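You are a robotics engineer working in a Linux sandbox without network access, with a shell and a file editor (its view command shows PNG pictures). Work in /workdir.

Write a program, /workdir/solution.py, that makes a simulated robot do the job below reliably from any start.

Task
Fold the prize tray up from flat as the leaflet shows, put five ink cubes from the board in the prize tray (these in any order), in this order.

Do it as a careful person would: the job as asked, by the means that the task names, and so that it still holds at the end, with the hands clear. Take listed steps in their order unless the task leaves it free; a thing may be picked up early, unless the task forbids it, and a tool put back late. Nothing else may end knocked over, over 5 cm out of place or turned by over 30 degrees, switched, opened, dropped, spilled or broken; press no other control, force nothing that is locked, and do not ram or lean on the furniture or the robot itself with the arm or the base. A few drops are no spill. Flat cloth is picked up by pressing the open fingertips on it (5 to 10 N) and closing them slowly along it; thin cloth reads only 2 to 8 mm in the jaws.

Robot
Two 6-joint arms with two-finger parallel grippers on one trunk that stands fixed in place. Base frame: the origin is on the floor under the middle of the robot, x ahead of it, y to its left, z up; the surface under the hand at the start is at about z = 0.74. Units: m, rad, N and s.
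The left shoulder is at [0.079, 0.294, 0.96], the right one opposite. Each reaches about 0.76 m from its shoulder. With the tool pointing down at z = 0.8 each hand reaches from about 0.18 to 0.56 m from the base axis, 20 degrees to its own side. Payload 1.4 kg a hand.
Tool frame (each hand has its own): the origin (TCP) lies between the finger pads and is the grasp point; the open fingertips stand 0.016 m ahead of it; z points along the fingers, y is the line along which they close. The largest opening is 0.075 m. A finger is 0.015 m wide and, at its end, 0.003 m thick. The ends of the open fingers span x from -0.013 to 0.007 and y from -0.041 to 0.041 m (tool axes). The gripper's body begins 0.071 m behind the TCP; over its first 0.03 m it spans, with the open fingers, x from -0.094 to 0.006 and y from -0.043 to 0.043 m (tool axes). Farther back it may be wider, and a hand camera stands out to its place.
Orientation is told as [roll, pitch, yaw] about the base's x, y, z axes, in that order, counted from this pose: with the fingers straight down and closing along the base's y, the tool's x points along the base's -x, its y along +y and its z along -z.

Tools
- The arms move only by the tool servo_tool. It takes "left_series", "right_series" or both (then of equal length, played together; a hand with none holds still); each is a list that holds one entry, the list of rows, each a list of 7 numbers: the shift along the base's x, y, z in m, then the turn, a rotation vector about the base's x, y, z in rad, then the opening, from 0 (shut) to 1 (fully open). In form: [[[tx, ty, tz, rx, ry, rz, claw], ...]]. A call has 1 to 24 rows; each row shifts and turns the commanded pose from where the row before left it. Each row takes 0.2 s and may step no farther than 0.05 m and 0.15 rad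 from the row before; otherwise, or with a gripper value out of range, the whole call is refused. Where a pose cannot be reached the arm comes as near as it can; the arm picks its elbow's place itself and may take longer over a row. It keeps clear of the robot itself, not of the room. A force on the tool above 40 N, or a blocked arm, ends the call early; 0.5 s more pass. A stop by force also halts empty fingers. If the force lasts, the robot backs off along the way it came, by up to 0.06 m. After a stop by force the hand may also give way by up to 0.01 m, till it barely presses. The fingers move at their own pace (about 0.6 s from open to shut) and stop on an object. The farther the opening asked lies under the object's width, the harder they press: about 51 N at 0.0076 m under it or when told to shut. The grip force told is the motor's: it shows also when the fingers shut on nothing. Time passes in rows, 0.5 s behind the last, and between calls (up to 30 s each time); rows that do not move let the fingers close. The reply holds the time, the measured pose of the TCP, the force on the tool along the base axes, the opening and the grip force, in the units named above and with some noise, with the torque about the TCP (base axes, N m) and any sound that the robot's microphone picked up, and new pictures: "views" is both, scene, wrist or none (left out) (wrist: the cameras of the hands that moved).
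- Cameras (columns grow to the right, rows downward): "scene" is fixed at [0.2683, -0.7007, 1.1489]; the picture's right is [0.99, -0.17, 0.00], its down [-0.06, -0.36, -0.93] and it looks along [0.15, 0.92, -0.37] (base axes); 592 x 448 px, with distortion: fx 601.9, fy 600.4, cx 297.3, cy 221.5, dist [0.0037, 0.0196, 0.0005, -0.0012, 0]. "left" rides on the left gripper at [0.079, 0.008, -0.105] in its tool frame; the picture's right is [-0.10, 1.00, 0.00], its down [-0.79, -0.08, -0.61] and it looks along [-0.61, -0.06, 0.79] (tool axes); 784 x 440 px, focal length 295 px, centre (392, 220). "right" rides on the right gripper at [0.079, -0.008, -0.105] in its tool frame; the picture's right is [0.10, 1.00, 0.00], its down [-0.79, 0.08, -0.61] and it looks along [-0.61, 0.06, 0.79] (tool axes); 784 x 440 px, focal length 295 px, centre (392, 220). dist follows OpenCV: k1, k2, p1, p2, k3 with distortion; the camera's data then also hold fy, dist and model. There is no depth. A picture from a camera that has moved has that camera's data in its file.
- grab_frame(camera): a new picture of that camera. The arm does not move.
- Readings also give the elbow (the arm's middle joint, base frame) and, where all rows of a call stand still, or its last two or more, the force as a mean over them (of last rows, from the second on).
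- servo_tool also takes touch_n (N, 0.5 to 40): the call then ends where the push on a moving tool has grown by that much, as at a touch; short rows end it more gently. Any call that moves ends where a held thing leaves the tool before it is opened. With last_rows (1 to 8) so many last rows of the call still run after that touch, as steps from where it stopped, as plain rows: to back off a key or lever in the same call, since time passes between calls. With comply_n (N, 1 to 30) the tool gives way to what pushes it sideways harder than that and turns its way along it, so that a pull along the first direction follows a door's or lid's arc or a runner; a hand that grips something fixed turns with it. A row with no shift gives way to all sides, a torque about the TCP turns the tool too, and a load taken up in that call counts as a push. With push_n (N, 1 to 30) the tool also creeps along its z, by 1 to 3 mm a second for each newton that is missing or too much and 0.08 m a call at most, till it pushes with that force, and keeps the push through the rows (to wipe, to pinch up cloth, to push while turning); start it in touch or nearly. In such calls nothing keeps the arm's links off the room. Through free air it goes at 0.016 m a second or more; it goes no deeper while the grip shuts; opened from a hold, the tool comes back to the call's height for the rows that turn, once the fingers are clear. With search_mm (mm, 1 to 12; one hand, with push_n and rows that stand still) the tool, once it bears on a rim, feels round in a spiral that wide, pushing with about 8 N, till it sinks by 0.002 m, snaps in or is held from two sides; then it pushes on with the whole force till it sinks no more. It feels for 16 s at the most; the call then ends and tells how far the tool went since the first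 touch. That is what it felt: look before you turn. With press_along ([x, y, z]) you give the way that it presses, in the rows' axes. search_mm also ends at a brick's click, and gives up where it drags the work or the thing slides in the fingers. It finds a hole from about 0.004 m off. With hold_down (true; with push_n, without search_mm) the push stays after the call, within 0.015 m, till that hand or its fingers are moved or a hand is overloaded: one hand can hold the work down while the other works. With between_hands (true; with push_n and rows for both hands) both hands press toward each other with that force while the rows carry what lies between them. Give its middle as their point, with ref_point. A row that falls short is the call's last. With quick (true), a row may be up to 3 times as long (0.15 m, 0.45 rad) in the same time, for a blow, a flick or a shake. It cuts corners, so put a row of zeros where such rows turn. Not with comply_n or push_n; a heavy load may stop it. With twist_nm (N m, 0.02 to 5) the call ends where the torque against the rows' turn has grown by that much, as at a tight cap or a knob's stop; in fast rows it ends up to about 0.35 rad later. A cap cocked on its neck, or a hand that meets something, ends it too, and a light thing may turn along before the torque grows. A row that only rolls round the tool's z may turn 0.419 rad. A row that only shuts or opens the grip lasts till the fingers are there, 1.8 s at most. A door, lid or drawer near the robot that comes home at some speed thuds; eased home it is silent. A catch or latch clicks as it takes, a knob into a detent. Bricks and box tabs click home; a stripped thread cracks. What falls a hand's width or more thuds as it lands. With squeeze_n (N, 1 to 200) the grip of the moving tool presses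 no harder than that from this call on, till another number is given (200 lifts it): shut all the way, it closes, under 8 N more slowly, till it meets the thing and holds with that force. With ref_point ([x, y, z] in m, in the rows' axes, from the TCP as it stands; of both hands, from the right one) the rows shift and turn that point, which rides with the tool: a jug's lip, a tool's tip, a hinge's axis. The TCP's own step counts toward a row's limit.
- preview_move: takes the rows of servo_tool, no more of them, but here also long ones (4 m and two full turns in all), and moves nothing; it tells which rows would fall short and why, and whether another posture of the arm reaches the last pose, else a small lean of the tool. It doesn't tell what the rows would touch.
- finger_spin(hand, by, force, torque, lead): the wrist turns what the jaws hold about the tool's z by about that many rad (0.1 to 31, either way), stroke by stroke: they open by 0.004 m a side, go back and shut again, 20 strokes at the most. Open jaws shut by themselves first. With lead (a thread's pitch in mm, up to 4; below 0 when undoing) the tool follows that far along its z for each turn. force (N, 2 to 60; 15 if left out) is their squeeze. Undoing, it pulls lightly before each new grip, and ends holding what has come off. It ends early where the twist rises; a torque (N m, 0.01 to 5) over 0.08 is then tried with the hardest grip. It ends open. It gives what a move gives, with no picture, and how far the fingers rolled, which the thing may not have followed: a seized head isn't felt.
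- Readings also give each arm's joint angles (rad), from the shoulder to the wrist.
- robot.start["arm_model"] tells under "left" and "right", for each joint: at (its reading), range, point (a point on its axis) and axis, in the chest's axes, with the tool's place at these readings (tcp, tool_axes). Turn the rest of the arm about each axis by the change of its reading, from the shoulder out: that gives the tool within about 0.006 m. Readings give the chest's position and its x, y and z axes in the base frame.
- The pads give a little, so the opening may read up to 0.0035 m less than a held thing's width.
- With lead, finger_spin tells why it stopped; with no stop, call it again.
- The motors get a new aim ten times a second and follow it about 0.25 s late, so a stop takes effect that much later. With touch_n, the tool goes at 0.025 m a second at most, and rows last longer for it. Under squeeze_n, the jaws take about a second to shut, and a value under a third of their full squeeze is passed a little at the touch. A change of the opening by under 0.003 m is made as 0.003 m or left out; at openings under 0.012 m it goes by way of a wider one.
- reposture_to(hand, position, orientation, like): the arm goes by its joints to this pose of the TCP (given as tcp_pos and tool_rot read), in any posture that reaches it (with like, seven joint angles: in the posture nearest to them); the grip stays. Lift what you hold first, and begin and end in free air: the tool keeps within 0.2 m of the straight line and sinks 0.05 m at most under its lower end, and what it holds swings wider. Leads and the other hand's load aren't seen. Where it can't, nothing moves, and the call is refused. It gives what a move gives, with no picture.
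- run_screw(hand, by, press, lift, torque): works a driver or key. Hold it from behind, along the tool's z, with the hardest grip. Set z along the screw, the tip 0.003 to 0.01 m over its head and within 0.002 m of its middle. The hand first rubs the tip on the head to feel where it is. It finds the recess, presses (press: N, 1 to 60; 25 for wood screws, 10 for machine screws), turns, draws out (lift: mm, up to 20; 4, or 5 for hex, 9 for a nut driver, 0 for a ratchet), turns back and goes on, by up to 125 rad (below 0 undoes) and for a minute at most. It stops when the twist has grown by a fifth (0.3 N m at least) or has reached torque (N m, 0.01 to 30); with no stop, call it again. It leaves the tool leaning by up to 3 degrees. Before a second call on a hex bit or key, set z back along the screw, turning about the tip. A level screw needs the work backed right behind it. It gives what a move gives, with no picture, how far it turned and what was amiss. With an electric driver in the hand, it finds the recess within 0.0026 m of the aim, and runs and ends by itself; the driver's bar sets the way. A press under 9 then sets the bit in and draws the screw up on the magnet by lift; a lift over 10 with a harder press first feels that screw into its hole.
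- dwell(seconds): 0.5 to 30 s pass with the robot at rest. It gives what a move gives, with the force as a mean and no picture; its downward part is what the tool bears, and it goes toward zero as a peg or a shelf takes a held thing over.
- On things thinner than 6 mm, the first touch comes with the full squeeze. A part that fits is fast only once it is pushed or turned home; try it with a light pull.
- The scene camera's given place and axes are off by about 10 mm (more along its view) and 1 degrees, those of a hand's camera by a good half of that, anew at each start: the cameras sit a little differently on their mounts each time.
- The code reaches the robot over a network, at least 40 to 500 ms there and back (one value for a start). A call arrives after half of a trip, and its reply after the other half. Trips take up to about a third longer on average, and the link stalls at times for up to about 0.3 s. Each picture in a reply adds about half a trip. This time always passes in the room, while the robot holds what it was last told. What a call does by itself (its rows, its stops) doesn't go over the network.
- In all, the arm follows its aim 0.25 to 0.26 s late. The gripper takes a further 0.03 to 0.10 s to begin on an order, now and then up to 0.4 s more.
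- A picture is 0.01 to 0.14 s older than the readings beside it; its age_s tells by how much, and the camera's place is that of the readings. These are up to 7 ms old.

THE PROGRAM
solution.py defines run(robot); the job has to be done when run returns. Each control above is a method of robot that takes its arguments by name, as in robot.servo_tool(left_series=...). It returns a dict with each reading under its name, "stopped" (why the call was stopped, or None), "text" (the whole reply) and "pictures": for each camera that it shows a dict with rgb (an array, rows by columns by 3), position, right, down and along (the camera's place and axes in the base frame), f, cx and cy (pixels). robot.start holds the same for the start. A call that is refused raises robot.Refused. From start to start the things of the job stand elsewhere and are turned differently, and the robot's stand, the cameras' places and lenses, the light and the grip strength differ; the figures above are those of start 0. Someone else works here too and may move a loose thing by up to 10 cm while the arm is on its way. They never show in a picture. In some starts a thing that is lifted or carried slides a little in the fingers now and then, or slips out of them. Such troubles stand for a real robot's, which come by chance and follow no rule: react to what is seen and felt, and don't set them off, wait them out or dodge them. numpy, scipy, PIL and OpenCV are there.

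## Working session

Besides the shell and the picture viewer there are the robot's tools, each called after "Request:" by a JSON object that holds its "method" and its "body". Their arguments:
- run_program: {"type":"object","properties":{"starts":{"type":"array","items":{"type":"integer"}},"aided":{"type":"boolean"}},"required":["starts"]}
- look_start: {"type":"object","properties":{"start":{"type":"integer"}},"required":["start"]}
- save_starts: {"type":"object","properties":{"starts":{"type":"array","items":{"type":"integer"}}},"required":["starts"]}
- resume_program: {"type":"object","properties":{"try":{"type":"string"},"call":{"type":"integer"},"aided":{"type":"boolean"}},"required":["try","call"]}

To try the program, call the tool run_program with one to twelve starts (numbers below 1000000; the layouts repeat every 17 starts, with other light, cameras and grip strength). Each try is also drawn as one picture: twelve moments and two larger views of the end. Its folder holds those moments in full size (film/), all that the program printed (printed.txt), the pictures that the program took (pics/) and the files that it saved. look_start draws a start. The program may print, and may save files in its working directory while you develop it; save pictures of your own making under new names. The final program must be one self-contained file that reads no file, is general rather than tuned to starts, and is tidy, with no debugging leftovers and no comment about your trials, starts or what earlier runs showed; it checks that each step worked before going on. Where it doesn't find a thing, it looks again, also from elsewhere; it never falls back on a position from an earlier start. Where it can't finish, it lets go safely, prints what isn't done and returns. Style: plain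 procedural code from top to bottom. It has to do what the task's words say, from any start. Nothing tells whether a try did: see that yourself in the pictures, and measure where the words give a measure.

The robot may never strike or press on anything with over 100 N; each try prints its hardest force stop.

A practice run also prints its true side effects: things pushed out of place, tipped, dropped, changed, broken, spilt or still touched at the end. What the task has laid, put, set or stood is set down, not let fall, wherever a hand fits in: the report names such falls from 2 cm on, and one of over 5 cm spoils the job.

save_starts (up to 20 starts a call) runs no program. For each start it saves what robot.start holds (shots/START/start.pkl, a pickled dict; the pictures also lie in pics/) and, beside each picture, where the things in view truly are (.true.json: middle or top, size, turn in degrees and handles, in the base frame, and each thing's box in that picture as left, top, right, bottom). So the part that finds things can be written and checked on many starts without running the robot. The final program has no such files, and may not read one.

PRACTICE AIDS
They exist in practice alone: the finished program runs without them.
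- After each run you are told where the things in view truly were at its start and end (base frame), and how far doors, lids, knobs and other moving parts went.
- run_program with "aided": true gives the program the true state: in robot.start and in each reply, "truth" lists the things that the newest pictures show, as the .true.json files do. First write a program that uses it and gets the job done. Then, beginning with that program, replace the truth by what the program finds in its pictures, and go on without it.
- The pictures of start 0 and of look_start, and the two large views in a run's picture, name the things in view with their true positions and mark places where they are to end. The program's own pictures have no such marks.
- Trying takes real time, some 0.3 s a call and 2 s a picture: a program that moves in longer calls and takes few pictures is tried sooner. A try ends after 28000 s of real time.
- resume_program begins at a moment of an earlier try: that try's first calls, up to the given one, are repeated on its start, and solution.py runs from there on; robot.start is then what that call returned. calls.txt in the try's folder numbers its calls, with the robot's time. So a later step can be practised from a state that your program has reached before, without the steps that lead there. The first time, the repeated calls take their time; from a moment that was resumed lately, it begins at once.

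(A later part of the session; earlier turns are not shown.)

Request:
{"method": "run_program", "body": {"starts": [34,35,38,40,41,42,44,45,46,50], "aided": true}}

```text
start 34: the program ran to its end; ended at 2644 s after 1418 calls; force stops 7, the hardest at 40 N; side effects: none; picture: runs/062_start34/film.png
truly, at the start (base frame, m): prize tray middle [0.366, 0.193, 0.741], turned -110.0 degrees; ink cube middle [0.405, -0.149, 0.76], turned -88.0 degrees; prize tray inside top [0.369, 0.191, 0.742], turned -110.0 degrees; ink cube middle [0.405, -0.071, 0.76], turned -94.0 degrees; ink cube middle [0.325, -0.071, 0.76], turned -87.0 degrees; ink cube middle [0.325, -0.149, 0.76], turned -95.0 degrees; ink cube middle [0.485, -0.11, 0.76], turned -86.0 degrees; board middle [0.405, -0.11, 0.745], turned -90.0 degrees; prize tray right outer wall middle [0.326, 0.082, 0.741], turned to 0.0 degrees (shut 90.0, open 0.0); prize tray back wall middle [0.446, 0.164, 0.741], turned to 0.0 degrees (shut 90.0, open 0.0); prize tray front wall middle [0.285, 0.222, 0.741], turned to 0.0 degrees (shut 90.0, open 0.0); prize tray right wall top middle [0.318, 0.059, 0.741], turned to 0.0 degrees (shut 90.0, open 0.0); prize tray right back ear middle [0.404, 0.05, 0.741], turned to 0.0 degrees (shut 90.0, open 0.0); prize tray right front ear middle [0.246, 0.107, 0.741], turned to 0.0 degrees (shut 90.0, open 0.0); prize tray right inner wall middle [0.31, 0.036, 0.741], turned to 0.0 degrees (shut 90.0, open 0.0); prize tray left outer wall middle [0.405, 0.304, 0.741], turned to 0.0 degrees (shut 90.0, open 0.0)
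truly, at the end (base frame, m): prize tray middle [0.403, 0.256, 0.741], turned -93.0 degrees; ink cube middle [0.405, -0.149, 0.76], turned -88.0 degrees; prize tray inside top [0.407, 0.256, 0.742], turned -93.0 degrees; ink cube middle [0.405, -0.071, 0.76], turned -94.0 degrees; ink cube middle [0.325, -0.071, 0.76], turned -87.0 degrees; ink cube middle [0.325, -0.149, 0.76], turned -95.0 degrees; ink cube middle [0.485, -0.11, 0.76], turned -86.0 degrees; prize tray left front ear middle [0.368, 0.355, 0.766], turned to 80.6 degrees (shut 90.0, open 0.0); prize tray left inner wall middle [0.408, 0.358, 0.786], turned to 76.0 degrees (shut 90.0, open 0.0); prize tray left wall top middle [0.409, 0.379, 0.778], turned to 35.9 degrees (shut 90.0, open 0.0); prize tray left outer wall middle [0.409, 0.365, 0.758], turned to 51.4 degrees (shut 90.0, open 0.0); prize tray front wall middle [0.336, 0.259, 0.763], turned to 80.9 degrees (shut 90.0, open 0.0); leaf-stamped t-shirt middle [0.448, -0.356, 0.77], its own corners (two of the hem, then the upper outer ends) [[0.467, -0.308, 0.742], [0.462, -0.373, 0.741], [0.465, -0.44, 0.741], [0.409, -0.294, 0.741]], the middle of its top edge [0.437, -0.409, 0.767], 21% lying open; prize tray back wall middle [0.469, 0.252, 0.763], turned to 83.7 degrees (shut 90.0, open 0.0); prize tray right front ear middle [0.331, 0.138, 0.761], turned to 0.4 degrees (shut 90.0, open 0.0); folded yellow t-shirt middle [0.4, -0.665, 0.771], turned -89.0 degrees
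truly, parts that move: prize tray right outer wall turns from 90 (shut) to 0 (open) degrees: 0 at the start, 0 to 2.1 on the way, 0.5 at the end; prize tray back wall turns from 90 (shut) to 0 (open) degrees: 0 at the start, 0 to 145.9 on the way, 83.7 at the end; prize tray front wall turns from 90 (shut) to 0 (open) degrees: 0 at the start, 0 to 139.7 on the way, 80.9 at the end; prize tray right wall top turns from 90 (shut) to 0 (open) degrees: 0 at the start, -0.1 to 5.2 on the way, 1 at the end; prize tray right back ear turns from 90 (shut) to 0 (open) degrees: 0 at the start, -19.9 to 0.6 on the way, -5.3 at the end; prize tray right front ear turns from 90 (shut) to 0 (open) degrees: 0 at the start, -4.8 to 0.4 on the way, 0.4 at the end; prize tray right inner wall turns from 90 (shut) to 0 (open) degrees: 0 at the start, -0.1 to 1.3 on the way, 0.9 at the end; prize tray left outer wall turns from 90 (shut) to 0 (open) degrees: 0 at the start, -0.2 to 90.7 on the way, 51.4 at the end
Trying again, as an end wall has not latched.
Trying again, as an end wall has not latched.
Trying again, as an end wall has not latched.
Trying again, as an end wall has not latched.
Trying again, as an end wall has not latched.
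The tray is not folded and the ink cubes are not in it: an end wall has not latched.

start 35: the program ran to its end; ended at 3478 s after 1609 calls; force stops 6, the hardest at 40 N; side effects: none; picture: runs/062_start35/film.png
truly, at the start (base frame, m): prize tray middle [0.468, 0.127, 0.741], turned -110.0 degrees; ink cube middle [0.38, -0.225, 0.76], turned -102.0 degrees; prize tray inside top [0.471, 0.126, 0.742], turned -110.0 degrees; ink cube middle [0.469, -0.158, 0.76], turned -101.0 degrees; ink cube middle [0.39, -0.147, 0.76], turned -94.0 degrees; ink cube middle [0.544, -0.207, 0.76], turned -93.0 degrees; ink cube middle [0.459, -0.235, 0.76], turned -95.0 degrees; prize tray right front ear middle [0.347, 0.042, 0.741], turned to 0.0 degrees (shut 90.0, open 0.0); prize tray front wall middle [0.387, 0.157, 0.741], turned to 0.0 degrees (shut 90.0, open 0.0); board middle [0.464, -0.196, 0.745], turned -97.0 degrees; prize tray right outer wall middle [0.428, 0.017, 0.741], turned to 0.0 degrees (shut 90.0, open 0.0); prize tray right wall top middle [0.419, -0.006, 0.741], turned to 0.0 degrees (shut 90.0, open 0.0); prize tray right inner wall middle [0.411, -0.029, 0.741], turned to 0.0 degrees (shut 90.0, open 0.0); prize tray right back ear middle [0.506, -0.015, 0.741], turned to 0.0 degrees (shut 90.0, open 0.0); prize tray left front ear middle [0.43, 0.27, 0.741], turned to 0.0 degrees (shut 90.0, open 0.0); prize tray back wall middle [0.548, 0.098, 0.741], turned to 0.0 degrees (shut 90.0, open 0.0)
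truly, at the end (base frame, m): prize tray middle [0.402, 0.112, 0.741], turned 93.0 degrees; ink cube middle [0.38, -0.225, 0.76], turned -102.0 degrees; prize tray inside top [0.398, 0.112, 0.742], turned 93.0 degrees; ink cube middle [0.469, -0.158, 0.76], turned -101.0 degrees; ink cube middle [0.39, -0.147, 0.76], turned -94.0 degrees; ink cube middle [0.544, -0.207, 0.76], turned -93.0 degrees; ink cube middle [0.459, -0.235, 0.76], turned -95.0 degrees; prize tray right wall top middle [0.395, 0.235, 0.778], turned to 33.4 degrees (shut 90.0, open 0.0); prize tray right inner wall middle [0.396, 0.215, 0.787], turned to 77.3 degrees (shut 90.0, open 0.0); prize tray right back ear middle [0.361, 0.205, 0.762], turned to 87.7 degrees (shut 90.0, open 0.0); prize tray right outer wall middle [0.396, 0.222, 0.758], turned to 52.0 degrees (shut 90.0, open 0.0); leaf-stamped t-shirt middle [0.548, -0.456, 0.77], its own corners (two of the hem, then the upper outer ends) [[0.567, -0.408, 0.742], [0.562, -0.473, 0.741], [0.565, -0.54, 0.741], [0.509, -0.394, 0.741]], the middle of its top edge [0.537, -0.509, 0.767], 21% lying open; board middle [0.464, -0.196, 0.745], turned -97.0 degrees; prize tray back wall middle [0.339, 0.109, 0.763], turned to 89.8 degrees (shut 90.0, open 0.0); prize tray front wall middle [0.466, 0.116, 0.763], turned to 89.7 degrees (shut 90.0, open 0.0); prize tray left wall top middle [0.408, 0.019, 0.785], turned to 89.9 degrees (shut 90.0, open 0.0)
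truly, parts that move: prize tray right front ear turns from 90 (shut) to 0 (open) degrees: 0 at the start, -2.5 to 149.1 on the way, 87.6 at the end; prize tray front wall turns from 90 (shut) to 0 (open) degrees: 0 at the start, 0 to 138.4 on the way, 89.7 at the end; prize tray right outer wall turns from 90 (shut) to 0 (open) degrees: 0 at the start, -0.5 to 90.6 on the way, 52 at the end; prize tray right wall top turns from 90 (shut) to 0 (open) degrees: 0 at the start, -1.3 to 62.2 on the way, 33.4 at the end; prize tray right inner wall turns from 90 (shut) to 0 (open) degrees: 0 at the start, -0.1 to 129.6 on the way, 77.3 at the end; prize tray right back ear turns from 90 (shut) to 0 (open) degrees: 0 at the start, -8.6 to 151.8 on the way, 87.7 at the end; prize tray left front ear turns from 90 (shut) to 0 (open) degrees: 0 at the start, -2.5 to 155.7 on the way, 89.6 at the end; prize tray back wall turns from 90 (shut) to 0 (open) degrees: 0 at the start, 0 to 141.5 on the way, 89.8 at the end
Trying again, as an end wall has not latched.
Trying again, as an end wall has not latched.
Trying again, as an end wall has not latched.
Trying again, as an end wall has not latched.
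Trying again, as an end wall has not latched.
The tray is not folded and the ink cubes are not in it: an end wall has not latched.

start 38: the program ran to its end; ended at 2401 s after 1428 calls; force stops 2, the hardest at 40 N; side effects: none; picture: runs/062_start38/film.png
truly, at the start (base frame, m): prize tray middle [0.336, 0.088, 0.741], turned -87.0 degrees; ink cube middle [0.404, -0.165, 0.76], turned -91.0 degrees; prize tray inside top [0.34, 0.088, 0.742], turned -87.0 degrees; ink cube middle [0.486, -0.2, 0.76], turned -83.0 degrees; ink cube middle [0.324, -0.169, 0.76], turned -84.0 degrees; ink cube middle [0.328, -0.247, 0.76], turned -92.0 degrees; ink cube middle [0.408, -0.243, 0.76], turned -85.0 degrees; prize tray front wall middle [0.25, 0.083, 0.741], turned to 0.0 degrees (shut 90.0, open 0.0); prize tray right front ear middle [0.259, -0.038, 0.741], turned to 0.0 degrees (shut 90.0, open 0.0); prize tray right outer wall middle [0.343, -0.03, 0.741], turned to 0.0 degrees (shut 90.0, open 0.0); prize tray right wall top middle [0.344, -0.054, 0.741], turned to 0.0 degrees (shut 90.0, open 0.0); prize tray right inner wall middle [0.345, -0.078, 0.741], turned to 0.0 degrees (shut 90.0, open 0.0); prize tray right back ear middle [0.427, -0.028, 0.741], turned to 0.0 degrees (shut 90.0, open 0.0); prize tray back wall middle [0.421, 0.093, 0.741], turned to 0.0 degrees (shut 90.0, open 0.0); prize tray left front ear middle [0.245, 0.204, 0.741], turned to 0.0 degrees (shut 90.0, open 0.0); prize tray left outer wall middle [0.329, 0.206, 0.741], turned to 0.0 degrees (shut 90.0, open 0.0)
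truly, at the end (base frame, m): prize tray middle [0.39, 0.117, 0.741], turned -94.0 degrees; ink cube middle [0.404, -0.165, 0.76], turned -91.0 degrees; prize tray inside top [0.394, 0.116, 0.742], turned -94.0 degrees; ink cube middle [0.486, -0.2, 0.76], turned -83.0 degrees; ink cube middle [0.324, -0.169, 0.76], turned -84.0 degrees; ink cube middle [0.328, -0.247, 0.76], turned -92.0 degrees; ink cube middle [0.408, -0.243, 0.76], turned -85.0 degrees; leaf-stamped t-shirt middle [0.448, -0.456, 0.77], its own corners (two of the hem, then the upper outer ends) [[0.467, -0.408, 0.742], [0.462, -0.473, 0.741], [0.465, -0.54, 0.741], [0.409, -0.394, 0.741]], the middle of its top edge [0.437, -0.509, 0.767], 21% lying open; prize tray left wall top middle [0.398, 0.239, 0.778], turned to 36.7 degrees (shut 90.0, open 0.0); prize tray left inner wall middle [0.397, 0.219, 0.786], turned to 75.0 degrees (shut 90.0, open 0.0); prize tray left front ear middle [0.357, 0.217, 0.766], turned to 80.3 degrees (shut 90.0, open 0.0); prize tray left outer wall middle [0.397, 0.226, 0.758], turned to 51.6 degrees (shut 90.0, open 0.0); board middle [0.406, -0.204, 0.745], turned -87.0 degrees; prize tray front wall middle [0.323, 0.121, 0.763], turned to 80.3 degrees (shut 90.0, open 0.0); prize tray back wall middle [0.455, 0.112, 0.763], turned to 83.9 degrees (shut 90.0, open 0.0); prize tray right inner wall middle [0.378, -0.049, 0.741], turned to -0.1 degrees (shut 90.0, open 0.0)
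truly, parts that move: prize tray front wall turns from 90 (shut) to 0 (open) degrees: 0 at the start, 0 to 139.4 on the way, 80.3 at the end; prize tray right front ear turns from 90 (shut) to 0 (open) degrees: 0 at the start, -4.3 to 0.3 on the way, -0.2 at the end; prize tray right outer wall turns from 90 (shut) to 0 (open) degrees: 0 at the start, 0 to 1.2 on the way, 0.2 at the end; prize tray right wall top turns from 90 (shut) to 0 (open) degrees: 0 at the start, -0.1 to 0 on the way, -0.1 at the end; prize tray right inner wall turns from 90 (shut) to 0 (open) degrees: 0 at the start, -0.1 to 0 on the way, -0.1 at the end; prize tray right back ear turns from 90 (shut) to 0 (open) degrees: 0 at the start, -19.9 to 0.3 on the way, -5.3 at the end; prize tray back wall turns from 90 (shut) to 0 (open) degrees: 0 at the start, 0 to 146.1 on the way, 83.9 at the end; prize tray left front ear turns from 90 (shut) to 0 (open) degrees: 0 at the start, -4.3 to 152.5 on the way, 80.3 at the end
Trying again, as an end wall has not latched.
Trying again, as an end wall has not latched.
Trying again, as an end wall has not latched.
Trying again, as an end wall has not latched.
Trying again, as an end wall has not latched.
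The tray is not folded and the ink cubes are not in it: an end wall has not latched.

start 40: the program ran to its end; ended at 1464 s after 770 calls; force stops 3, the hardest at 40 N; side effects: none; picture: runs/062_start40/film.png
truly, at the start (base frame, m): prize tray middle [0.453, 0.238, 0.741], turned -83.0 degrees; ink cube middle [0.393, -0.052, 0.76], turned -89.0 degrees; prize tray inside top [0.457, 0.238, 0.742], turned -83.0 degrees; ink cube middle [0.474, -0.014, 0.76], turned -87.0 degrees; ink cube middle [0.313, -0.051, 0.76], turned -96.0 degrees; ink cube middle [0.394, 0.026, 0.76], turned -95.0 degrees; ink cube middle [0.314, 0.027, 0.76], turned -88.0 degrees; board middle [0.394, -0.013, 0.745], turned -91.0 degrees; prize tray front wall middle [0.368, 0.228, 0.741], turned to 0.0 degrees (shut 90.0, open 0.0); prize tray right front ear middle [0.384, 0.108, 0.741], turned to 0.0 degrees (shut 90.0, open 0.0); prize tray left front ear middle [0.355, 0.348, 0.741], turned to 0.0 degrees (shut 90.0, open 0.0); prize tray right outer wall middle [0.467, 0.121, 0.741], turned to -0.0 degrees (shut 90.0, open 0.0); prize tray right wall top middle [0.47, 0.097, 0.741], turned to -0.0 degrees (shut 90.0, open 0.0); leaf-stamped t-shirt middle [0.448, -0.256, 0.77], its own corners (two of the hem, then the upper outer ends) [[0.467, -0.208, 0.742], [0.462, -0.273, 0.741], [0.465, -0.34, 0.741], [0.409, -0.194, 0.741]], the middle of its top edge [0.437, -0.309, 0.767], 21% lying open; prize tray right inner wall middle [0.473, 0.073, 0.741], turned to -0.0 degrees (shut 90.0, open 0.0); prize tray left outer wall middle [0.439, 0.355, 0.741], turned to 0.0 degrees (shut 90.0, open 0.0)
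truly, at the end (base frame, m): prize tray middle [0.433, 0.324, 0.741], turned -92.0 degrees; ink cube middle [0.392, -0.052, 0.76], turned -86.0 degrees; prize tray inside top [0.437, 0.324, 0.742], turned -92.0 degrees; ink cube middle [0.471, -0.012, 0.76], turned -84.0 degrees; ink cube middle [0.313, -0.054, 0.76], turned -93.0 degrees; ink cube middle [0.39, 0.025, 0.76], turned -92.0 degrees; ink cube middle [0.311, 0.023, 0.76], turned -86.0 degrees; prize tray left front ear middle [0.395, 0.423, 0.767], turned to 80.0 degrees (shut 90.0, open 0.0); prize tray left inner wall middle [0.436, 0.425, 0.791], turned to 75.9 degrees (shut 90.0, open 0.0); prize tray front wall middle [0.365, 0.326, 0.763], turned to 77.6 degrees (shut 90.0, open 0.0); prize tray left wall top middle [0.437, 0.445, 0.78], turned to 25.3 degrees (shut 90.0, open 0.0); prize tray left outer wall middle [0.436, 0.432, 0.759], turned to 56.3 degrees (shut 90.0, open 0.0); prize tray left back ear middle [0.477, 0.421, 0.767], turned to 80.0 degrees (shut 90.0, open 0.0); folded yellow t-shirt middle [0.4, -0.565, 0.771], turned -89.0 degrees; leaf-stamped t-shirt middle [0.448, -0.256, 0.77], its own corners (two of the hem, then the upper outer ends) [[0.467, -0.208, 0.742], [0.462, -0.273, 0.741], [0.465, -0.34, 0.741], [0.409, -0.194, 0.741]], the middle of its top edge [0.437, -0.309, 0.767], 21% lying open; prize tray right front ear middle [0.361, 0.205, 0.761], turned to -0.2 degrees (shut 90.0, open 0.0)
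truly, parts that move: prize tray front wall turns from 90 (shut) to 0 (open) degrees: 0 at the start, 0 to 138.4 on the way, 77.6 at the end; prize tray right front ear turns from 90 (shut) to 0 (open) degrees: 0 at the start, -2.5 to 1.3 on the way, -0.2 at the end; prize tray left front ear turns from 90 (shut) to 0 (open) degrees: 0 at the start, -2.5 to 148.2 on the way, 80 at the end; prize tray right outer wall turns from 90 (shut) to 0 (open) degrees: -0 at the start, -0.1 to 2 on the way, 0.9 at the end; prize tray right wall top turns from 90 (shut) to 0 (open) degrees: -0 at the start, -0.1 to 1 on the way, 0.8 at the end; prize tray right inner wall turns from 90 (shut) to 0 (open) degrees: -0 at the start, -0 to 1.3 on the way, 1.1 at the end; prize tray left outer wall turns from 90 (shut) to 0 (open) degrees: 0 at the start, -0.4 to 102.2 on the way, 56.3 at the end; prize tray back wall turns from 90 (shut) to 0 (open) degrees: 0 at the start, 0 to 145.1 on the way, 77.6 at the end
Trying again, as an end wall has not latched.
Trying again, as an end wall has not latched.
Trying again, as the right hand cannot reach the tray.
Trying again, as the right hand cannot reach the tray.
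Trying again, as the right hand cannot reach the tray.
The tray is not folded and the ink cubes are not in it: the right hand cannot reach the tray.

start 41: the program ran to its end; ended at 1587 s after 782 calls; force stops 1, the hardest at 40 N; side effects: none; picture: runs/062_start41/film.png
truly, at the start (base frame, m): prize tray middle [0.531, 0.178, 0.741], turned -90.0 degrees; ink cube middle [0.51, -0.1, 0.76], turned -91.0 degrees; prize tray inside top [0.535, 0.178, 0.742], turned -90.0 degrees; ink cube middle [0.514, -0.023, 0.76], turned -97.0 degrees; ink cube middle [0.43, -0.097, 0.76], turned -98.0 degrees; ink cube middle [0.434, -0.019, 0.76], turned -90.0 degrees; ink cube middle [0.592, -0.065, 0.76], turned -89.0 degrees; folded yellow t-shirt middle [0.5, -0.614, 0.771], turned -89.0 degrees; folded yellow t-shirt middle [0.51, -0.61, 0.75], turned -91.0 degrees; prize tray front wall middle [0.445, 0.178, 0.741], turned to 0.0 degrees (shut 90.0, open 0.0); prize tray right front ear middle [0.447, 0.057, 0.741], turned to 0.0 degrees (shut 90.0, open 0.0); prize tray left front ear middle [0.447, 0.299, 0.741], turned to 0.0 degrees (shut 90.0, open 0.0); leaf-stamped t-shirt middle [0.548, -0.306, 0.77], its own corners (two of the hem, then the upper outer ends) [[0.567, -0.257, 0.742], [0.562, -0.323, 0.741], [0.565, -0.39, 0.741], [0.509, -0.243, 0.741]], the middle of its top edge [0.537, -0.359, 0.767], 21% lying open; prize tray right outer wall middle [0.531, 0.06, 0.741], turned to -0.0 degrees (shut 90.0, open 0.0); prize tray right wall top middle [0.531, 0.036, 0.741], turned to -0.0 degrees (shut 90.0, open 0.0); prize tray left outer wall middle [0.531, 0.296, 0.741], turned to 0.0 degrees (shut 90.0, open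 0.0)
truly, at the end (base frame, m): prize tray middle [0.396, 0.151, 0.741], turned 90.0 degrees; ink cube middle [0.416, 0.198, 0.752], turned 0.0 degrees; prize tray inside top [0.392, 0.151, 0.742], turned 90.0 degrees; ink cube middle [0.377, 0.201, 0.752], turned 1.0 degrees; ink cube middle [0.421, 0.151, 0.752], turned -90.0 degrees; ink cube middle [0.368, 0.154, 0.752], turned 2.0 degrees; ink cube middle [0.417, 0.107, 0.752], turned 1.0 degrees; prize tray right wall top middle [0.395, 0.245, 0.785], turned to 86.3 degrees (shut 90.0, open 0.0); prize tray right outer wall middle [0.395, 0.247, 0.763], turned to 89.4 degrees (shut 90.0, open 0.0); prize tray right inner wall middle [0.395, 0.242, 0.764], turned to 92.7 degrees (shut 90.0, open 0.0); prize tray back wall middle [0.332, 0.151, 0.763], turned to 89.4 degrees (shut 90.0, open 0.0); leaf-stamped t-shirt middle [0.548, -0.306, 0.77], its own corners (two of the hem, then the upper outer ends) [[0.567, -0.257, 0.742], [0.562, -0.323, 0.741], [0.565, -0.39, 0.741], [0.509, -0.243, 0.741]], the middle of its top edge [0.537, -0.359, 0.767], 21% lying open; prize tray front wall middle [0.459, 0.152, 0.763], turned to 89.4 degrees (shut 90.0, open 0.0); folded yellow t-shirt middle [0.5, -0.614, 0.771], turned -89.0 degrees; folded yellow t-shirt middle [0.51, -0.61, 0.75], turned -91.0 degrees; prize tray left wall top middle [0.396, 0.057, 0.785], turned to 86.2 degrees (shut 90.0, open 0.0)
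truly, parts that move: prize tray front wall turns from 90 (shut) to 0 (open) degrees: 0 at the start, 0 to 140.2 on the way, 89.4 at the end; prize tray right front ear turns from 90 (shut) to 0 (open) degrees: 0 at the start, -5.8 to 148.6 on the way, 89.5 at the end; prize tray left front ear turns from 90 (shut) to 0 (open) degrees: 0 at the start, -5.8 to 154.9 on the way, 89.5 at the end; prize tray right outer wall turns from 90 (shut) to 0 (open) degrees: -0 at the start, -0.2 to 90.4 on the way, 89.4 at the end; prize tray right wall top turns from 90 (shut) to 0 (open) degrees: -0 at the start, -0.6 to 88.1 on the way, 86.3 at the end; prize tray left outer wall turns from 90 (shut) to 0 (open) degrees: 0 at the start, -0.2 to 90.6 on the way, 89.4 at the end; prize tray left wall top turns from 90 (shut) to 0 (open) degrees: 0 at the start, -1.2 to 87.7 on the way, 86.2 at the end; prize tray left inner wall turns from 90 (shut) to 0 (open) degrees: 0 at the start, 0 to 125.2 on the way, 92.9 at the end
Trying again, as the views of the flat blank do not agree.
Trying again, as an end wall has not latched.
The tray is folded and latched, and the five ink cubes are in it.

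start 42: the program ran to its end; ended at 4047 s after 1772 calls; force stops 3, the hardest at 40 N; side effects: none; picture: runs/062_start42/film.png
truly, at the start (base frame, m): prize tray middle [0.364, 0.239, 0.741], turned 111.0 degrees; ink cube middle [0.378, -0.171, 0.76], turned -103.0 degrees; prize tray inside top [0.36, 0.238, 0.742], turned 111.0 degrees; ink cube middle [0.465, -0.155, 0.76], turned -101.0 degrees; ink cube middle [0.301, -0.15, 0.76], turned -110.0 degrees; ink cube middle [0.399, -0.096, 0.76], turned -109.0 degrees; ink cube middle [0.321, -0.075, 0.76], turned -102.0 degrees; prize tray back wall middle [0.284, 0.208, 0.741], turned to 0.0 degrees (shut 90.0, open 0.0); board middle [0.388, -0.134, 0.745], turned -105.0 degrees; prize tray left back ear middle [0.329, 0.096, 0.741], turned to 0.0 degrees (shut 90.0, open 0.0); prize tray left outer wall middle [0.406, 0.129, 0.741], turned to 0.0 degrees (shut 90.0, open 0.0); prize tray left wall top middle [0.415, 0.106, 0.741], turned to 0.0 degrees (shut 90.0, open 0.0); prize tray left inner wall middle [0.424, 0.084, 0.741], turned to 0.0 degrees (shut 90.0, open 0.0); prize tray right back ear middle [0.242, 0.321, 0.741], turned to 0.0 degrees (shut 90.0, open 0.0); prize tray front wall middle [0.444, 0.27, 0.741], turned to 0.0 degrees (shut 90.0, open 0.0); prize tray left front ear middle [0.486, 0.157, 0.741], turned to 0.0 degrees (shut 90.0, open 0.0)
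truly, at the end (base frame, m): prize tray middle [0.376, 0.145, 0.741], turned -92.0 degrees; ink cube middle [0.247, 0.072, 0.75], turned -105.0 degrees; prize tray inside top [0.38, 0.145, 0.742], turned -92.0 degrees; ink cube middle [0.366, -0.175, 0.76], turned -101.0 degrees; ink cube middle [0.301, -0.148, 0.76], turned -111.0 degrees; ink cube middle [0.398, -0.096, 0.76], turned -109.0 degrees; ink cube middle [0.465, -0.154, 0.76], turned -101.0 degrees; prize tray left wall top middle [0.38, 0.239, 0.785], turned to 87.0 degrees (shut 90.0, open 0.0); leaf-stamped t-shirt middle [0.448, -0.356, 0.77], its own corners (two of the hem, then the upper outer ends) [[0.467, -0.308, 0.742], [0.462, -0.373, 0.741], [0.465, -0.44, 0.741], [0.409, -0.294, 0.741]], the middle of its top edge [0.437, -0.409, 0.767], 21% lying open; prize tray left outer wall middle [0.38, 0.241, 0.763], turned to 89.4 degrees (shut 90.0, open 0.0); prize tray front wall middle [0.313, 0.148, 0.763], turned to 89.5 degrees (shut 90.0, open 0.0); folded yellow t-shirt middle [0.4, -0.665, 0.771], turned -89.0 degrees; prize tray back wall middle [0.44, 0.143, 0.763], turned to 89.5 degrees (shut 90.0, open 0.0); folded yellow t-shirt middle [0.41, -0.661, 0.75], turned -91.0 degrees; board middle [0.388, -0.133, 0.745], turned -105.0 degrees; prize tray right wall top middle [0.373, 0.052, 0.785], turned to 88.8 degrees (shut 90.0, open 0.0)
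truly, parts that move: prize tray back wall turns from 90 (shut) to 0 (open) degrees: 0 at the start, 0 to 139.9 on the way, 89.5 at the end; prize tray left back ear turns from 90 (shut) to 0 (open) degrees: 0 at the start, -5.1 to 146.7 on the way, 89.5 at the end; prize tray left outer wall turns from 90 (shut) to 0 (open) degrees: 0 at the start, -0.3 to 90.5 on the way, 89.4 at the end; prize tray left wall top turns from 90 (shut) to 0 (open) degrees: 0 at the start, -0.9 to 88.7 on the way, 87 at the end; prize tray left inner wall turns from 90 (shut) to 0 (open) degrees: 0 at the start, -0.1 to 112.6 on the way, 92.1 at the end; prize tray right back ear turns from 90 (shut) to 0 (open) degrees: 0 at the start, -5.1 to 151.4 on the way, 89.5 at the end; prize tray front wall turns from 90 (shut) to 0 (open) degrees: 0 at the start, 0 to 148.4 on the way, 89.5 at the end; prize tray left front ear turns from 90 (shut) to 0 (open) degrees: 0 at the start, -25.7 to 156 on the way, 89.6 at the end
Trying again, as the tray does not come into clear view.
Trying again, as only 0 ink cubes are seen in the tray.
Trying again, as only 0 ink cubes are seen in the tray.
Trying again, as only 0 ink cubes are seen in the tray.
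Trying again, as only 0 ink cubes are seen in the tray.
Trying again, as only 0 ink cubes are seen in the tray.
The tray is folded, but not all of the ink cubes are in it: only 0 ink cubes are seen in the tray.

start 44: the program ran to its end; ended at 1349 s after 673 calls; force stops 3, the hardest at 40 N; side effects: none; picture: runs/062_start44/film.png
truly, at the start (base frame, m): prize tray middle [0.492, 0.271, 0.741], turned -63.0 degrees; ink cube middle [0.444, -0.101, 0.76], turned -95.0 degrees; prize tray inside top [0.496, 0.273, 0.742], turned -63.0 degrees; ink cube middle [0.523, -0.023, 0.76], turned -94.0 degrees; ink cube middle [0.524, -0.101, 0.76], turned -88.0 degrees; ink cube middle [0.604, -0.061, 0.76], turned -86.0 degrees; ink cube middle [0.443, -0.023, 0.76], turned -87.0 degrees; prize tray front wall middle [0.416, 0.231, 0.741], turned to 0.0 degrees (shut 90.0, open 0.0); prize tray left front ear middle [0.362, 0.339, 0.741], turned to 0.0 degrees (shut 90.0, open 0.0); prize tray left outer wall middle [0.438, 0.375, 0.741], turned to 0.0 degrees (shut 90.0, open 0.0); prize tray left wall top middle [0.427, 0.397, 0.741], turned to 0.0 degrees (shut 90.0, open 0.0); folded yellow t-shirt middle [0.5, -0.614, 0.771], turned -89.0 degrees; prize tray right front ear middle [0.473, 0.124, 0.741], turned to 0.0 degrees (shut 90.0, open 0.0); prize tray left inner wall middle [0.416, 0.418, 0.741], turned to 0.0 degrees (shut 90.0, open 0.0); folded yellow t-shirt middle [0.51, -0.61, 0.75], turned -91.0 degrees; prize tray right outer wall middle [0.547, 0.166, 0.741], turned to 0.0 degrees (shut 90.0, open 0.0)
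truly, at the end (base frame, m): prize tray middle [0.402, 0.149, 0.741], turned 89.0 degrees; ink cube middle [0.422, 0.196, 0.752], turned -1.0 degrees; prize tray inside top [0.398, 0.149, 0.742], turned 89.0 degrees; ink cube middle [0.381, 0.202, 0.752], turned 0.0 degrees; ink cube middle [0.429, 0.148, 0.752], turned -91.0 degrees; ink cube middle [0.376, 0.154, 0.752], turned 1.0 degrees; ink cube middle [0.424, 0.104, 0.752], turned -1.0 degrees; prize tray right wall top middle [0.404, 0.243, 0.785], turned to 87.6 degrees (shut 90.0, open 0.0); prize tray right outer wall middle [0.404, 0.245, 0.763], turned to 89.4 degrees (shut 90.0, open 0.0); prize tray right inner wall middle [0.404, 0.24, 0.764], turned to 91.5 degrees (shut 90.0, open 0.0); prize tray back wall middle [0.338, 0.15, 0.763], turned to 89.4 degrees (shut 90.0, open 0.0); leaf-stamped t-shirt middle [0.548, -0.306, 0.77], its own corners (two of the hem, then the upper outer ends) [[0.567, -0.257, 0.742], [0.562, -0.323, 0.741], [0.565, -0.39, 0.741], [0.509, -0.243, 0.741]], the middle of its top edge [0.537, -0.359, 0.767], 21% lying open; prize tray front wall middle [0.466, 0.148, 0.763], turned to 89.4 degrees (shut 90.0, open 0.0); folded yellow t-shirt middle [0.5, -0.614, 0.771], turned -89.0 degrees; folded yellow t-shirt middle [0.51, -0.61, 0.75], turned -91.0 degrees; prize tray left wall top middle [0.401, 0.056, 0.785], turned to 85.8 degrees (shut 90.0, open 0.0)
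truly, parts that move: prize tray front wall turns from 90 (shut) to 0 (open) degrees: 0 at the start, 0 to 143 on the way, 89.4 at the end; prize tray left front ear turns from 90 (shut) to 0 (open) degrees: 0 at the start, -12.6 to 148.1 on the way, 89.5 at the end; prize tray left outer wall turns from 90 (shut) to 0 (open) degrees: 0 at the start, -0.2 to 93.3 on the way, 89.4 at the end; prize tray left wall top turns from 90 (shut) to 0 (open) degrees: 0 at the start, -3.9 to 92.4 on the way, 85.8 at the end; prize tray right front ear turns from 90 (shut) to 0 (open) degrees: 0 at the start, -12.6 to 147.1 on the way, 89.5 at the end; prize tray left inner wall turns from 90 (shut) to 0 (open) degrees: 0 at the start, 0 to 119.8 on the way, 93.2 at the end; prize tray right outer wall turns from 90 (shut) to 0 (open) degrees: 0 at the start, -0.2 to 90.2 on the way, 89.4 at the end; prize tray back wall turns from 90 (shut) to 0 (open) degrees: 0 at the start, 0 to 149.3 on the way, 89.4 at the end
The tray is folded and latched, and the five ink cubes are in it.

start 45: the program ran to its end; ended at 1881 s after 1026 calls; force stops 3, the hardest at 40 N; side effects: none; picture: runs/062_start45/film.png
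truly, at the start (base frame, m): prize tray middle [0.393, 0.31, 0.741], turned 60.0 degrees; ink cube middle [0.38, 0.046, 0.76], turned -103.0 degrees; prize tray inside top [0.389, 0.312, 0.742], turned 60.0 degrees; ink cube middle [0.368, -0.031, 0.76], turned -97.0 degrees; ink cube middle [0.289, -0.018, 0.76], turned -104.0 degrees; ink cube middle [0.453, -0.006, 0.76], turned -95.0 degrees; ink cube middle [0.301, 0.059, 0.76], turned -96.0 degrees; prize tray back wall middle [0.319, 0.353, 0.741], turned to 0.0 degrees (shut 90.0, open 0.0); prize tray left back ear middle [0.259, 0.248, 0.741], turned to 0.0 degrees (shut 90.0, open 0.0); prize tray left outer wall middle [0.333, 0.208, 0.741], turned to 0.0 degrees (shut 90.0, open 0.0); folded yellow t-shirt middle [0.4, -0.565, 0.771], turned -89.0 degrees; prize tray left wall top middle [0.321, 0.187, 0.741], turned to 0.0 degrees (shut 90.0, open 0.0); leaf-stamped t-shirt middle [0.448, -0.256, 0.77], its own corners (two of the hem, then the upper outer ends) [[0.467, -0.208, 0.742], [0.462, -0.273, 0.741], [0.465, -0.34, 0.741], [0.409, -0.194, 0.741]], the middle of its top edge [0.437, -0.309, 0.767], 21% lying open; prize tray front wall middle [0.466, 0.266, 0.741], turned to 0.0 degrees (shut 90.0, open 0.0); prize tray right back ear middle [0.381, 0.457, 0.741], turned to 0.0 degrees (shut 90.0, open 0.0); prize tray right outer wall middle [0.452, 0.411, 0.741], turned to 0.0 degrees (shut 90.0, open 0.0)
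truly, at the end (base frame, m): prize tray middle [0.405, 0.327, 0.741], turned 88.0 degrees; ink cube middle [0.38, 0.046, 0.76], turned -103.0 degrees; prize tray inside top [0.401, 0.327, 0.742], turned 88.0 degrees; ink cube middle [0.368, -0.031, 0.76], turned -97.0 degrees; ink cube middle [0.289, -0.018, 0.76], turned -104.0 degrees; ink cube middle [0.453, -0.006, 0.76], turned -95.0 degrees; ink cube middle [0.301, 0.059, 0.76], turned -96.0 degrees; prize tray right inner wall middle [0.408, 0.427, 0.801], turned to 66.9 degrees (shut 90.0, open 0.0); prize tray right back ear middle [0.365, 0.423, 0.769], turned to 88.6 degrees (shut 90.0, open 0.0); prize tray right wall top middle [0.408, 0.441, 0.784], turned to 1.3 degrees (shut 90.0, open 0.0); prize tray back wall middle [0.335, 0.329, 0.762], turned to 72.7 degrees (shut 90.0, open 0.0); prize tray right outer wall middle [0.408, 0.432, 0.761], turned to 66.9 degrees (shut 90.0, open 0.0); prize tray front wall middle [0.475, 0.325, 0.762], turned to 72.7 degrees (shut 90.0, open 0.0); folded yellow t-shirt middle [0.4, -0.565, 0.771], turned -89.0 degrees; prize tray left back ear middle [0.332, 0.208, 0.761], turned to -0.4 degrees (shut 90.0, open 0.0); leaf-stamped t-shirt middle [0.448, -0.256, 0.77], its own corners (two of the hem, then the upper outer ends) [[0.467, -0.208, 0.742], [0.462, -0.273, 0.741], [0.465, -0.34, 0.741], [0.409, -0.194, 0.741]], the middle of its top edge [0.437, -0.309, 0.767], 21% lying open
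truly, parts that move: prize tray back wall turns from 90 (shut) to 0 (open) degrees: 0 at the start, 0 to 138.6 on the way, 72.7 at the end; prize tray left back ear turns from 90 (shut) to 0 (open) degrees: 0 at the start, -2.8 to 0.5 on the way, -0.4 at the end; prize tray left outer wall turns from 90 (shut) to 0 (open) degrees: 0 at the start, 0 to 2 on the way, 0.2 at the end; prize tray left wall top turns from 90 (shut) to 0 (open) degrees: 0 at the start, 0 to 0.6 on the way, 0.2 at the end; prize tray front wall turns from 90 (shut) to 0 (open) degrees: 0 at the start, 0 to 146.9 on the way, 72.7 at the end; prize tray right back ear turns from 90 (shut) to 0 (open) degrees: 0 at the start, -2.8 to 153.3 on the way, 88.6 at the end; prize tray right outer wall turns from 90 (shut) to 0 (open) degrees: 0 at the start, -0.3 to 116.5 on the way, 66.9 at the end; prize tray right wall top turns from 90 (shut) to 0 (open) degrees: 0 at the start, -4.7 to 14.5 on the way, 1.3 at the end
Trying again, as the left hand cannot reach a place that it needs.
Trying again, as an end wall has not latched.
Trying again, as an end wall has not latched.
Trying again, as an end wall has not latched.
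Trying again, as an end wall has not latched.
The tray is not folded and the ink cubes are not in it: an end wall has not latched.

start 46: the program ran to its end; ended at 2627 s after 1492 calls; force stops 0; side effects: prize tray is still touched; picture: runs/062_start46/film.png
truly, at the start (base frame, m): prize tray middle [0.402, 0.265, 0.741], turned -87.0 degrees; ink cube middle [0.511, -0.068, 0.76], turned -93.0 degrees; prize tray inside top [0.406, 0.265, 0.742], turned -87.0 degrees; ink cube middle [0.436, -0.02, 0.76], turned -101.0 degrees; ink cube middle [0.347, -0.089, 0.76], turned -102.0 degrees; ink cube middle [0.427, -0.098, 0.76], turned -95.0 degrees; ink cube middle [0.356, -0.011, 0.76], turned -94.0 degrees; folded yellow t-shirt middle [0.45, -0.615, 0.771], turned -89.0 degrees; prize tray right front ear middle [0.325, 0.14, 0.741], turned to 0.0 degrees (shut 90.0, open 0.0); folded yellow t-shirt middle [0.46, -0.61, 0.75], turned -91.0 degrees; prize tray front wall middle [0.316, 0.26, 0.741], turned to 0.0 degrees (shut 90.0, open 0.0); prize tray right outer wall middle [0.409, 0.147, 0.741], turned to 0.0 degrees (shut 90.0, open 0.0); prize tray right wall top middle [0.41, 0.123, 0.741], turned to 0.0 degrees (shut 90.0, open 0.0); leaf-stamped t-shirt middle [0.498, -0.306, 0.77], its own corners (two of the hem, then the upper outer ends) [[0.517, -0.257, 0.742], [0.512, -0.323, 0.741], [0.515, -0.39, 0.741], [0.459, -0.243, 0.741]], the middle of its top edge [0.487, -0.359, 0.767], 21% lying open; prize tray right inner wall middle [0.411, 0.099, 0.741], turned to 0.0 degrees (shut 90.0, open 0.0); prize tray left front ear middle [0.311, 0.381, 0.741], turned to 0.0 degrees (shut 90.0, open 0.0)
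truly, at the end (base frame, m): prize tray middle [0.404, 0.3, 0.741], turned -89.0 degrees; ink cube middle [0.511, -0.068, 0.76], turned -93.0 degrees; prize tray inside top [0.408, 0.3, 0.742], turned -89.0 degrees; ink cube middle [0.436, -0.02, 0.76], turned -101.0 degrees; ink cube middle [0.347, -0.089, 0.76], turned -102.0 degrees; ink cube middle [0.427, -0.098, 0.76], turned -95.0 degrees; ink cube middle [0.356, -0.011, 0.76], turned -94.0 degrees; prize tray right outer wall middle [0.406, 0.182, 0.741], turned to 0.9 degrees (shut 90.0, open 0.0); prize tray right wall top middle [0.406, 0.158, 0.742], turned to 0.7 degrees (shut 90.0, open 0.0); prize tray right front ear middle [0.339, 0.178, 0.761], turned to 0.1 degrees (shut 90.0, open 0.0); prize tray right back ear middle [0.471, 0.18, 0.761], turned to 0.1 degrees (shut 90.0, open 0.0); prize tray right inner wall middle [0.406, 0.134, 0.743], turned to 0.4 degrees (shut 90.0, open 0.0); prize tray front wall middle [0.337, 0.299, 0.763], turned to 81.2 degrees (shut 90.0, open 0.0); prize tray back wall middle [0.47, 0.301, 0.763], turned to 83.6 degrees (shut 90.0, open 0.0); prize tray left inner wall middle [0.403, 0.404, 0.787], turned to 76.1 degrees (shut 90.0, open 0.0); prize tray left front ear middle [0.364, 0.398, 0.766], turned to 80.8 degrees (shut 90.0, open 0.0)
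truly, parts that move: prize tray right front ear turns from 90 (shut) to 0 (open) degrees: 0 at the start, -3.1 to 0.4 on the way, 0.1 at the end; prize tray front wall turns from 90 (shut) to 0 (open) degrees: 0 at the start, 0 to 138.8 on the way, 81.2 at the end; prize tray right outer wall turns from 90 (shut) to 0 (open) degrees: 0 at the start, 0 to 2 on the way, 0.9 at the end; prize tray right wall top turns from 90 (shut) to 0 (open) degrees: 0 at the start, -0.1 to 1.5 on the way, 0.7 at the end; prize tray right inner wall turns from 90 (shut) to 0 (open) degrees: 0 at the start, 0 to 1.3 on the way, 0.4 at the end; prize tray left front ear turns from 90 (shut) to 0 (open) degrees: 0 at the start, -3.1 to 151.2 on the way, 80.8 at the end; prize tray back wall turns from 90 (shut) to 0 (open) degrees: 0 at the start, 0 to 144.4 on the way, 83.6 at the end; prize tray right back ear turns from 90 (shut) to 0 (open) degrees: 0 at the start, -14.4 to 0.3 on the way, 0.1 at the end
Trying again, as an end wall has not latched.
The right hand has trouble getting clear: the right hand cannot reach a place that it needs.
Trying again, as an end wall has not latched.
Trying again, as an end wall has not latched.
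The right hand has trouble getting clear: the right hand cannot reach a place that it needs.
Trying again, as an end wall has not latched.
The right hand has trouble getting clear: the right hand cannot reach a place that it needs.
Trying again, as an end wall has not latched.
The tray is not folded and the ink cubes are not in it: an end wall has not latched.
The right hand has trouble getting clear: the right hand cannot reach a place that it needs.
The right hand has trouble getting clear: the right hand cannot reach a place that it needs.

start 50: the program ran to its end; ended at 2793 s after 1553 calls; force stops 1, the hardest at 40 N; side effects: none; picture: runs/062_start50/film.png
truly, at the start (base frame, m): prize tray middle [0.427, 0.168, 0.741], turned -28.0 degrees; ink cube middle [0.418, -0.197, 0.76], turned -97.0 degrees; prize tray inside top [0.428, 0.171, 0.742], turned -28.0 degrees; ink cube middle [0.43, -0.12, 0.76], turned -103.0 degrees; ink cube middle [0.503, -0.171, 0.76], turned -95.0 degrees; ink cube middle [0.339, -0.185, 0.76], turned -104.0 degrees; ink cube middle [0.351, -0.108, 0.76], turned -96.0 degrees; prize tray left front ear middle [0.28, 0.151, 0.741], turned to 0.0 degrees (shut 90.0, open 0.0); prize tray front wall middle [0.386, 0.092, 0.741], turned to 0.0 degrees (shut 90.0, open 0.0); prize tray left outer wall middle [0.322, 0.223, 0.741], turned to 0.0 degrees (shut 90.0, open 0.0); prize tray left wall top middle [0.301, 0.235, 0.741], turned to 0.0 degrees (shut 90.0, open 0.0); prize tray left inner wall middle [0.28, 0.246, 0.741], turned to 0.0 degrees (shut 90.0, open 0.0); board middle [0.424, -0.159, 0.745], turned -99.0 degrees; prize tray left back ear middle [0.359, 0.299, 0.741], turned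 to 0.0 degrees (shut 90.0, open 0.0); prize tray right front ear middle [0.494, 0.037, 0.741], turned to 0.0 degrees (shut 90.0, open 0.0); prize tray back wall middle [0.467, 0.243, 0.741], turned to -0.0 degrees (shut 90.0, open 0.0)
truly, at the end (base frame, m): prize tray middle [0.401, 0.186, 0.741], turned -90.0 degrees; ink cube middle [0.418, -0.197, 0.76], turned -97.0 degrees; prize tray inside top [0.405, 0.186, 0.742], turned -90.0 degrees; ink cube middle [0.43, -0.12, 0.76], turned -103.0 degrees; ink cube middle [0.503, -0.171, 0.76], turned -95.0 degrees; ink cube middle [0.339, -0.185, 0.76], turned -104.0 degrees; ink cube middle [0.351, -0.108, 0.76], turned -96.0 degrees; prize tray left wall top middle [0.401, 0.31, 0.778], turned to 33.4 degrees (shut 90.0, open 0.0); prize tray left inner wall middle [0.401, 0.29, 0.788], turned to 73.6 degrees (shut 90.0, open 0.0); prize tray left front ear middle [0.362, 0.283, 0.765], turned to 82.5 degrees (shut 90.0, open 0.0); prize tray left outer wall middle [0.401, 0.296, 0.758], turned to 51.4 degrees (shut 90.0, open 0.0); leaf-stamped t-shirt middle [0.498, -0.406, 0.77], its own corners (two of the hem, then the upper outer ends) [[0.517, -0.358, 0.742], [0.512, -0.423, 0.741], [0.515, -0.49, 0.741], [0.459, -0.344, 0.741]], the middle of its top edge [0.487, -0.459, 0.767], 21% lying open; prize tray front wall middle [0.335, 0.186, 0.763], turned to 83.3 degrees (shut 90.0, open 0.0); prize tray back wall middle [0.468, 0.187, 0.763], turned to 83.3 degrees (shut 90.0, open 0.0); board middle [0.424, -0.159, 0.745], turned -99.0 degrees; prize tray right front ear middle [0.336, 0.065, 0.761], turned to -0.1 degrees (shut 90.0, open 0.0)
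truly, parts that move: prize tray left front ear turns from 90 (shut) to 0 (open) degrees: 0 at the start, -14.5 to 152 on the way, 82.5 at the end; prize tray front wall turns from 90 (shut) to 0 (open) degrees: 0 at the start, 0 to 144.1 on the way, 83.3 at the end; prize tray left outer wall turns from 90 (shut) to 0 (open) degrees: 0 at the start, -0.3 to 91.3 on the way, 51.4 at the end; prize tray left wall top turns from 90 (shut) to 0 (open) degrees: 0 at the start, -3.1 to 62.3 on the way, 33.4 at the end; prize tray left inner wall turns from 90 (shut) to 0 (open) degrees: 0 at the start, -0.2 to 138.4 on the way, 73.6 at the end; prize tray left back ear turns from 90 (shut) to 0 (open) degrees: 0 at the start, -15.9 to 148 on the way, 82.5 at the end; prize tray right front ear turns from 90 (shut) to 0 (open) degrees: 0 at the start, -14.5 to 0.1 on the way, -0.1 at the end; prize tray back wall turns from 90 (shut) to 0 (open) degrees: -0 at the start, -0 to 144.6 on the way, 83.3 at the end
Trying again, as an end wall has not latched.
Trying again, as an end wall has not latched.
Trying again, as an end wall has not latched.
Trying again, as an end wall has not latched.
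Trying again, as an end wall has not latched.
The tray is not folded and the ink cubes are not in it: an end wall has not latched.
```

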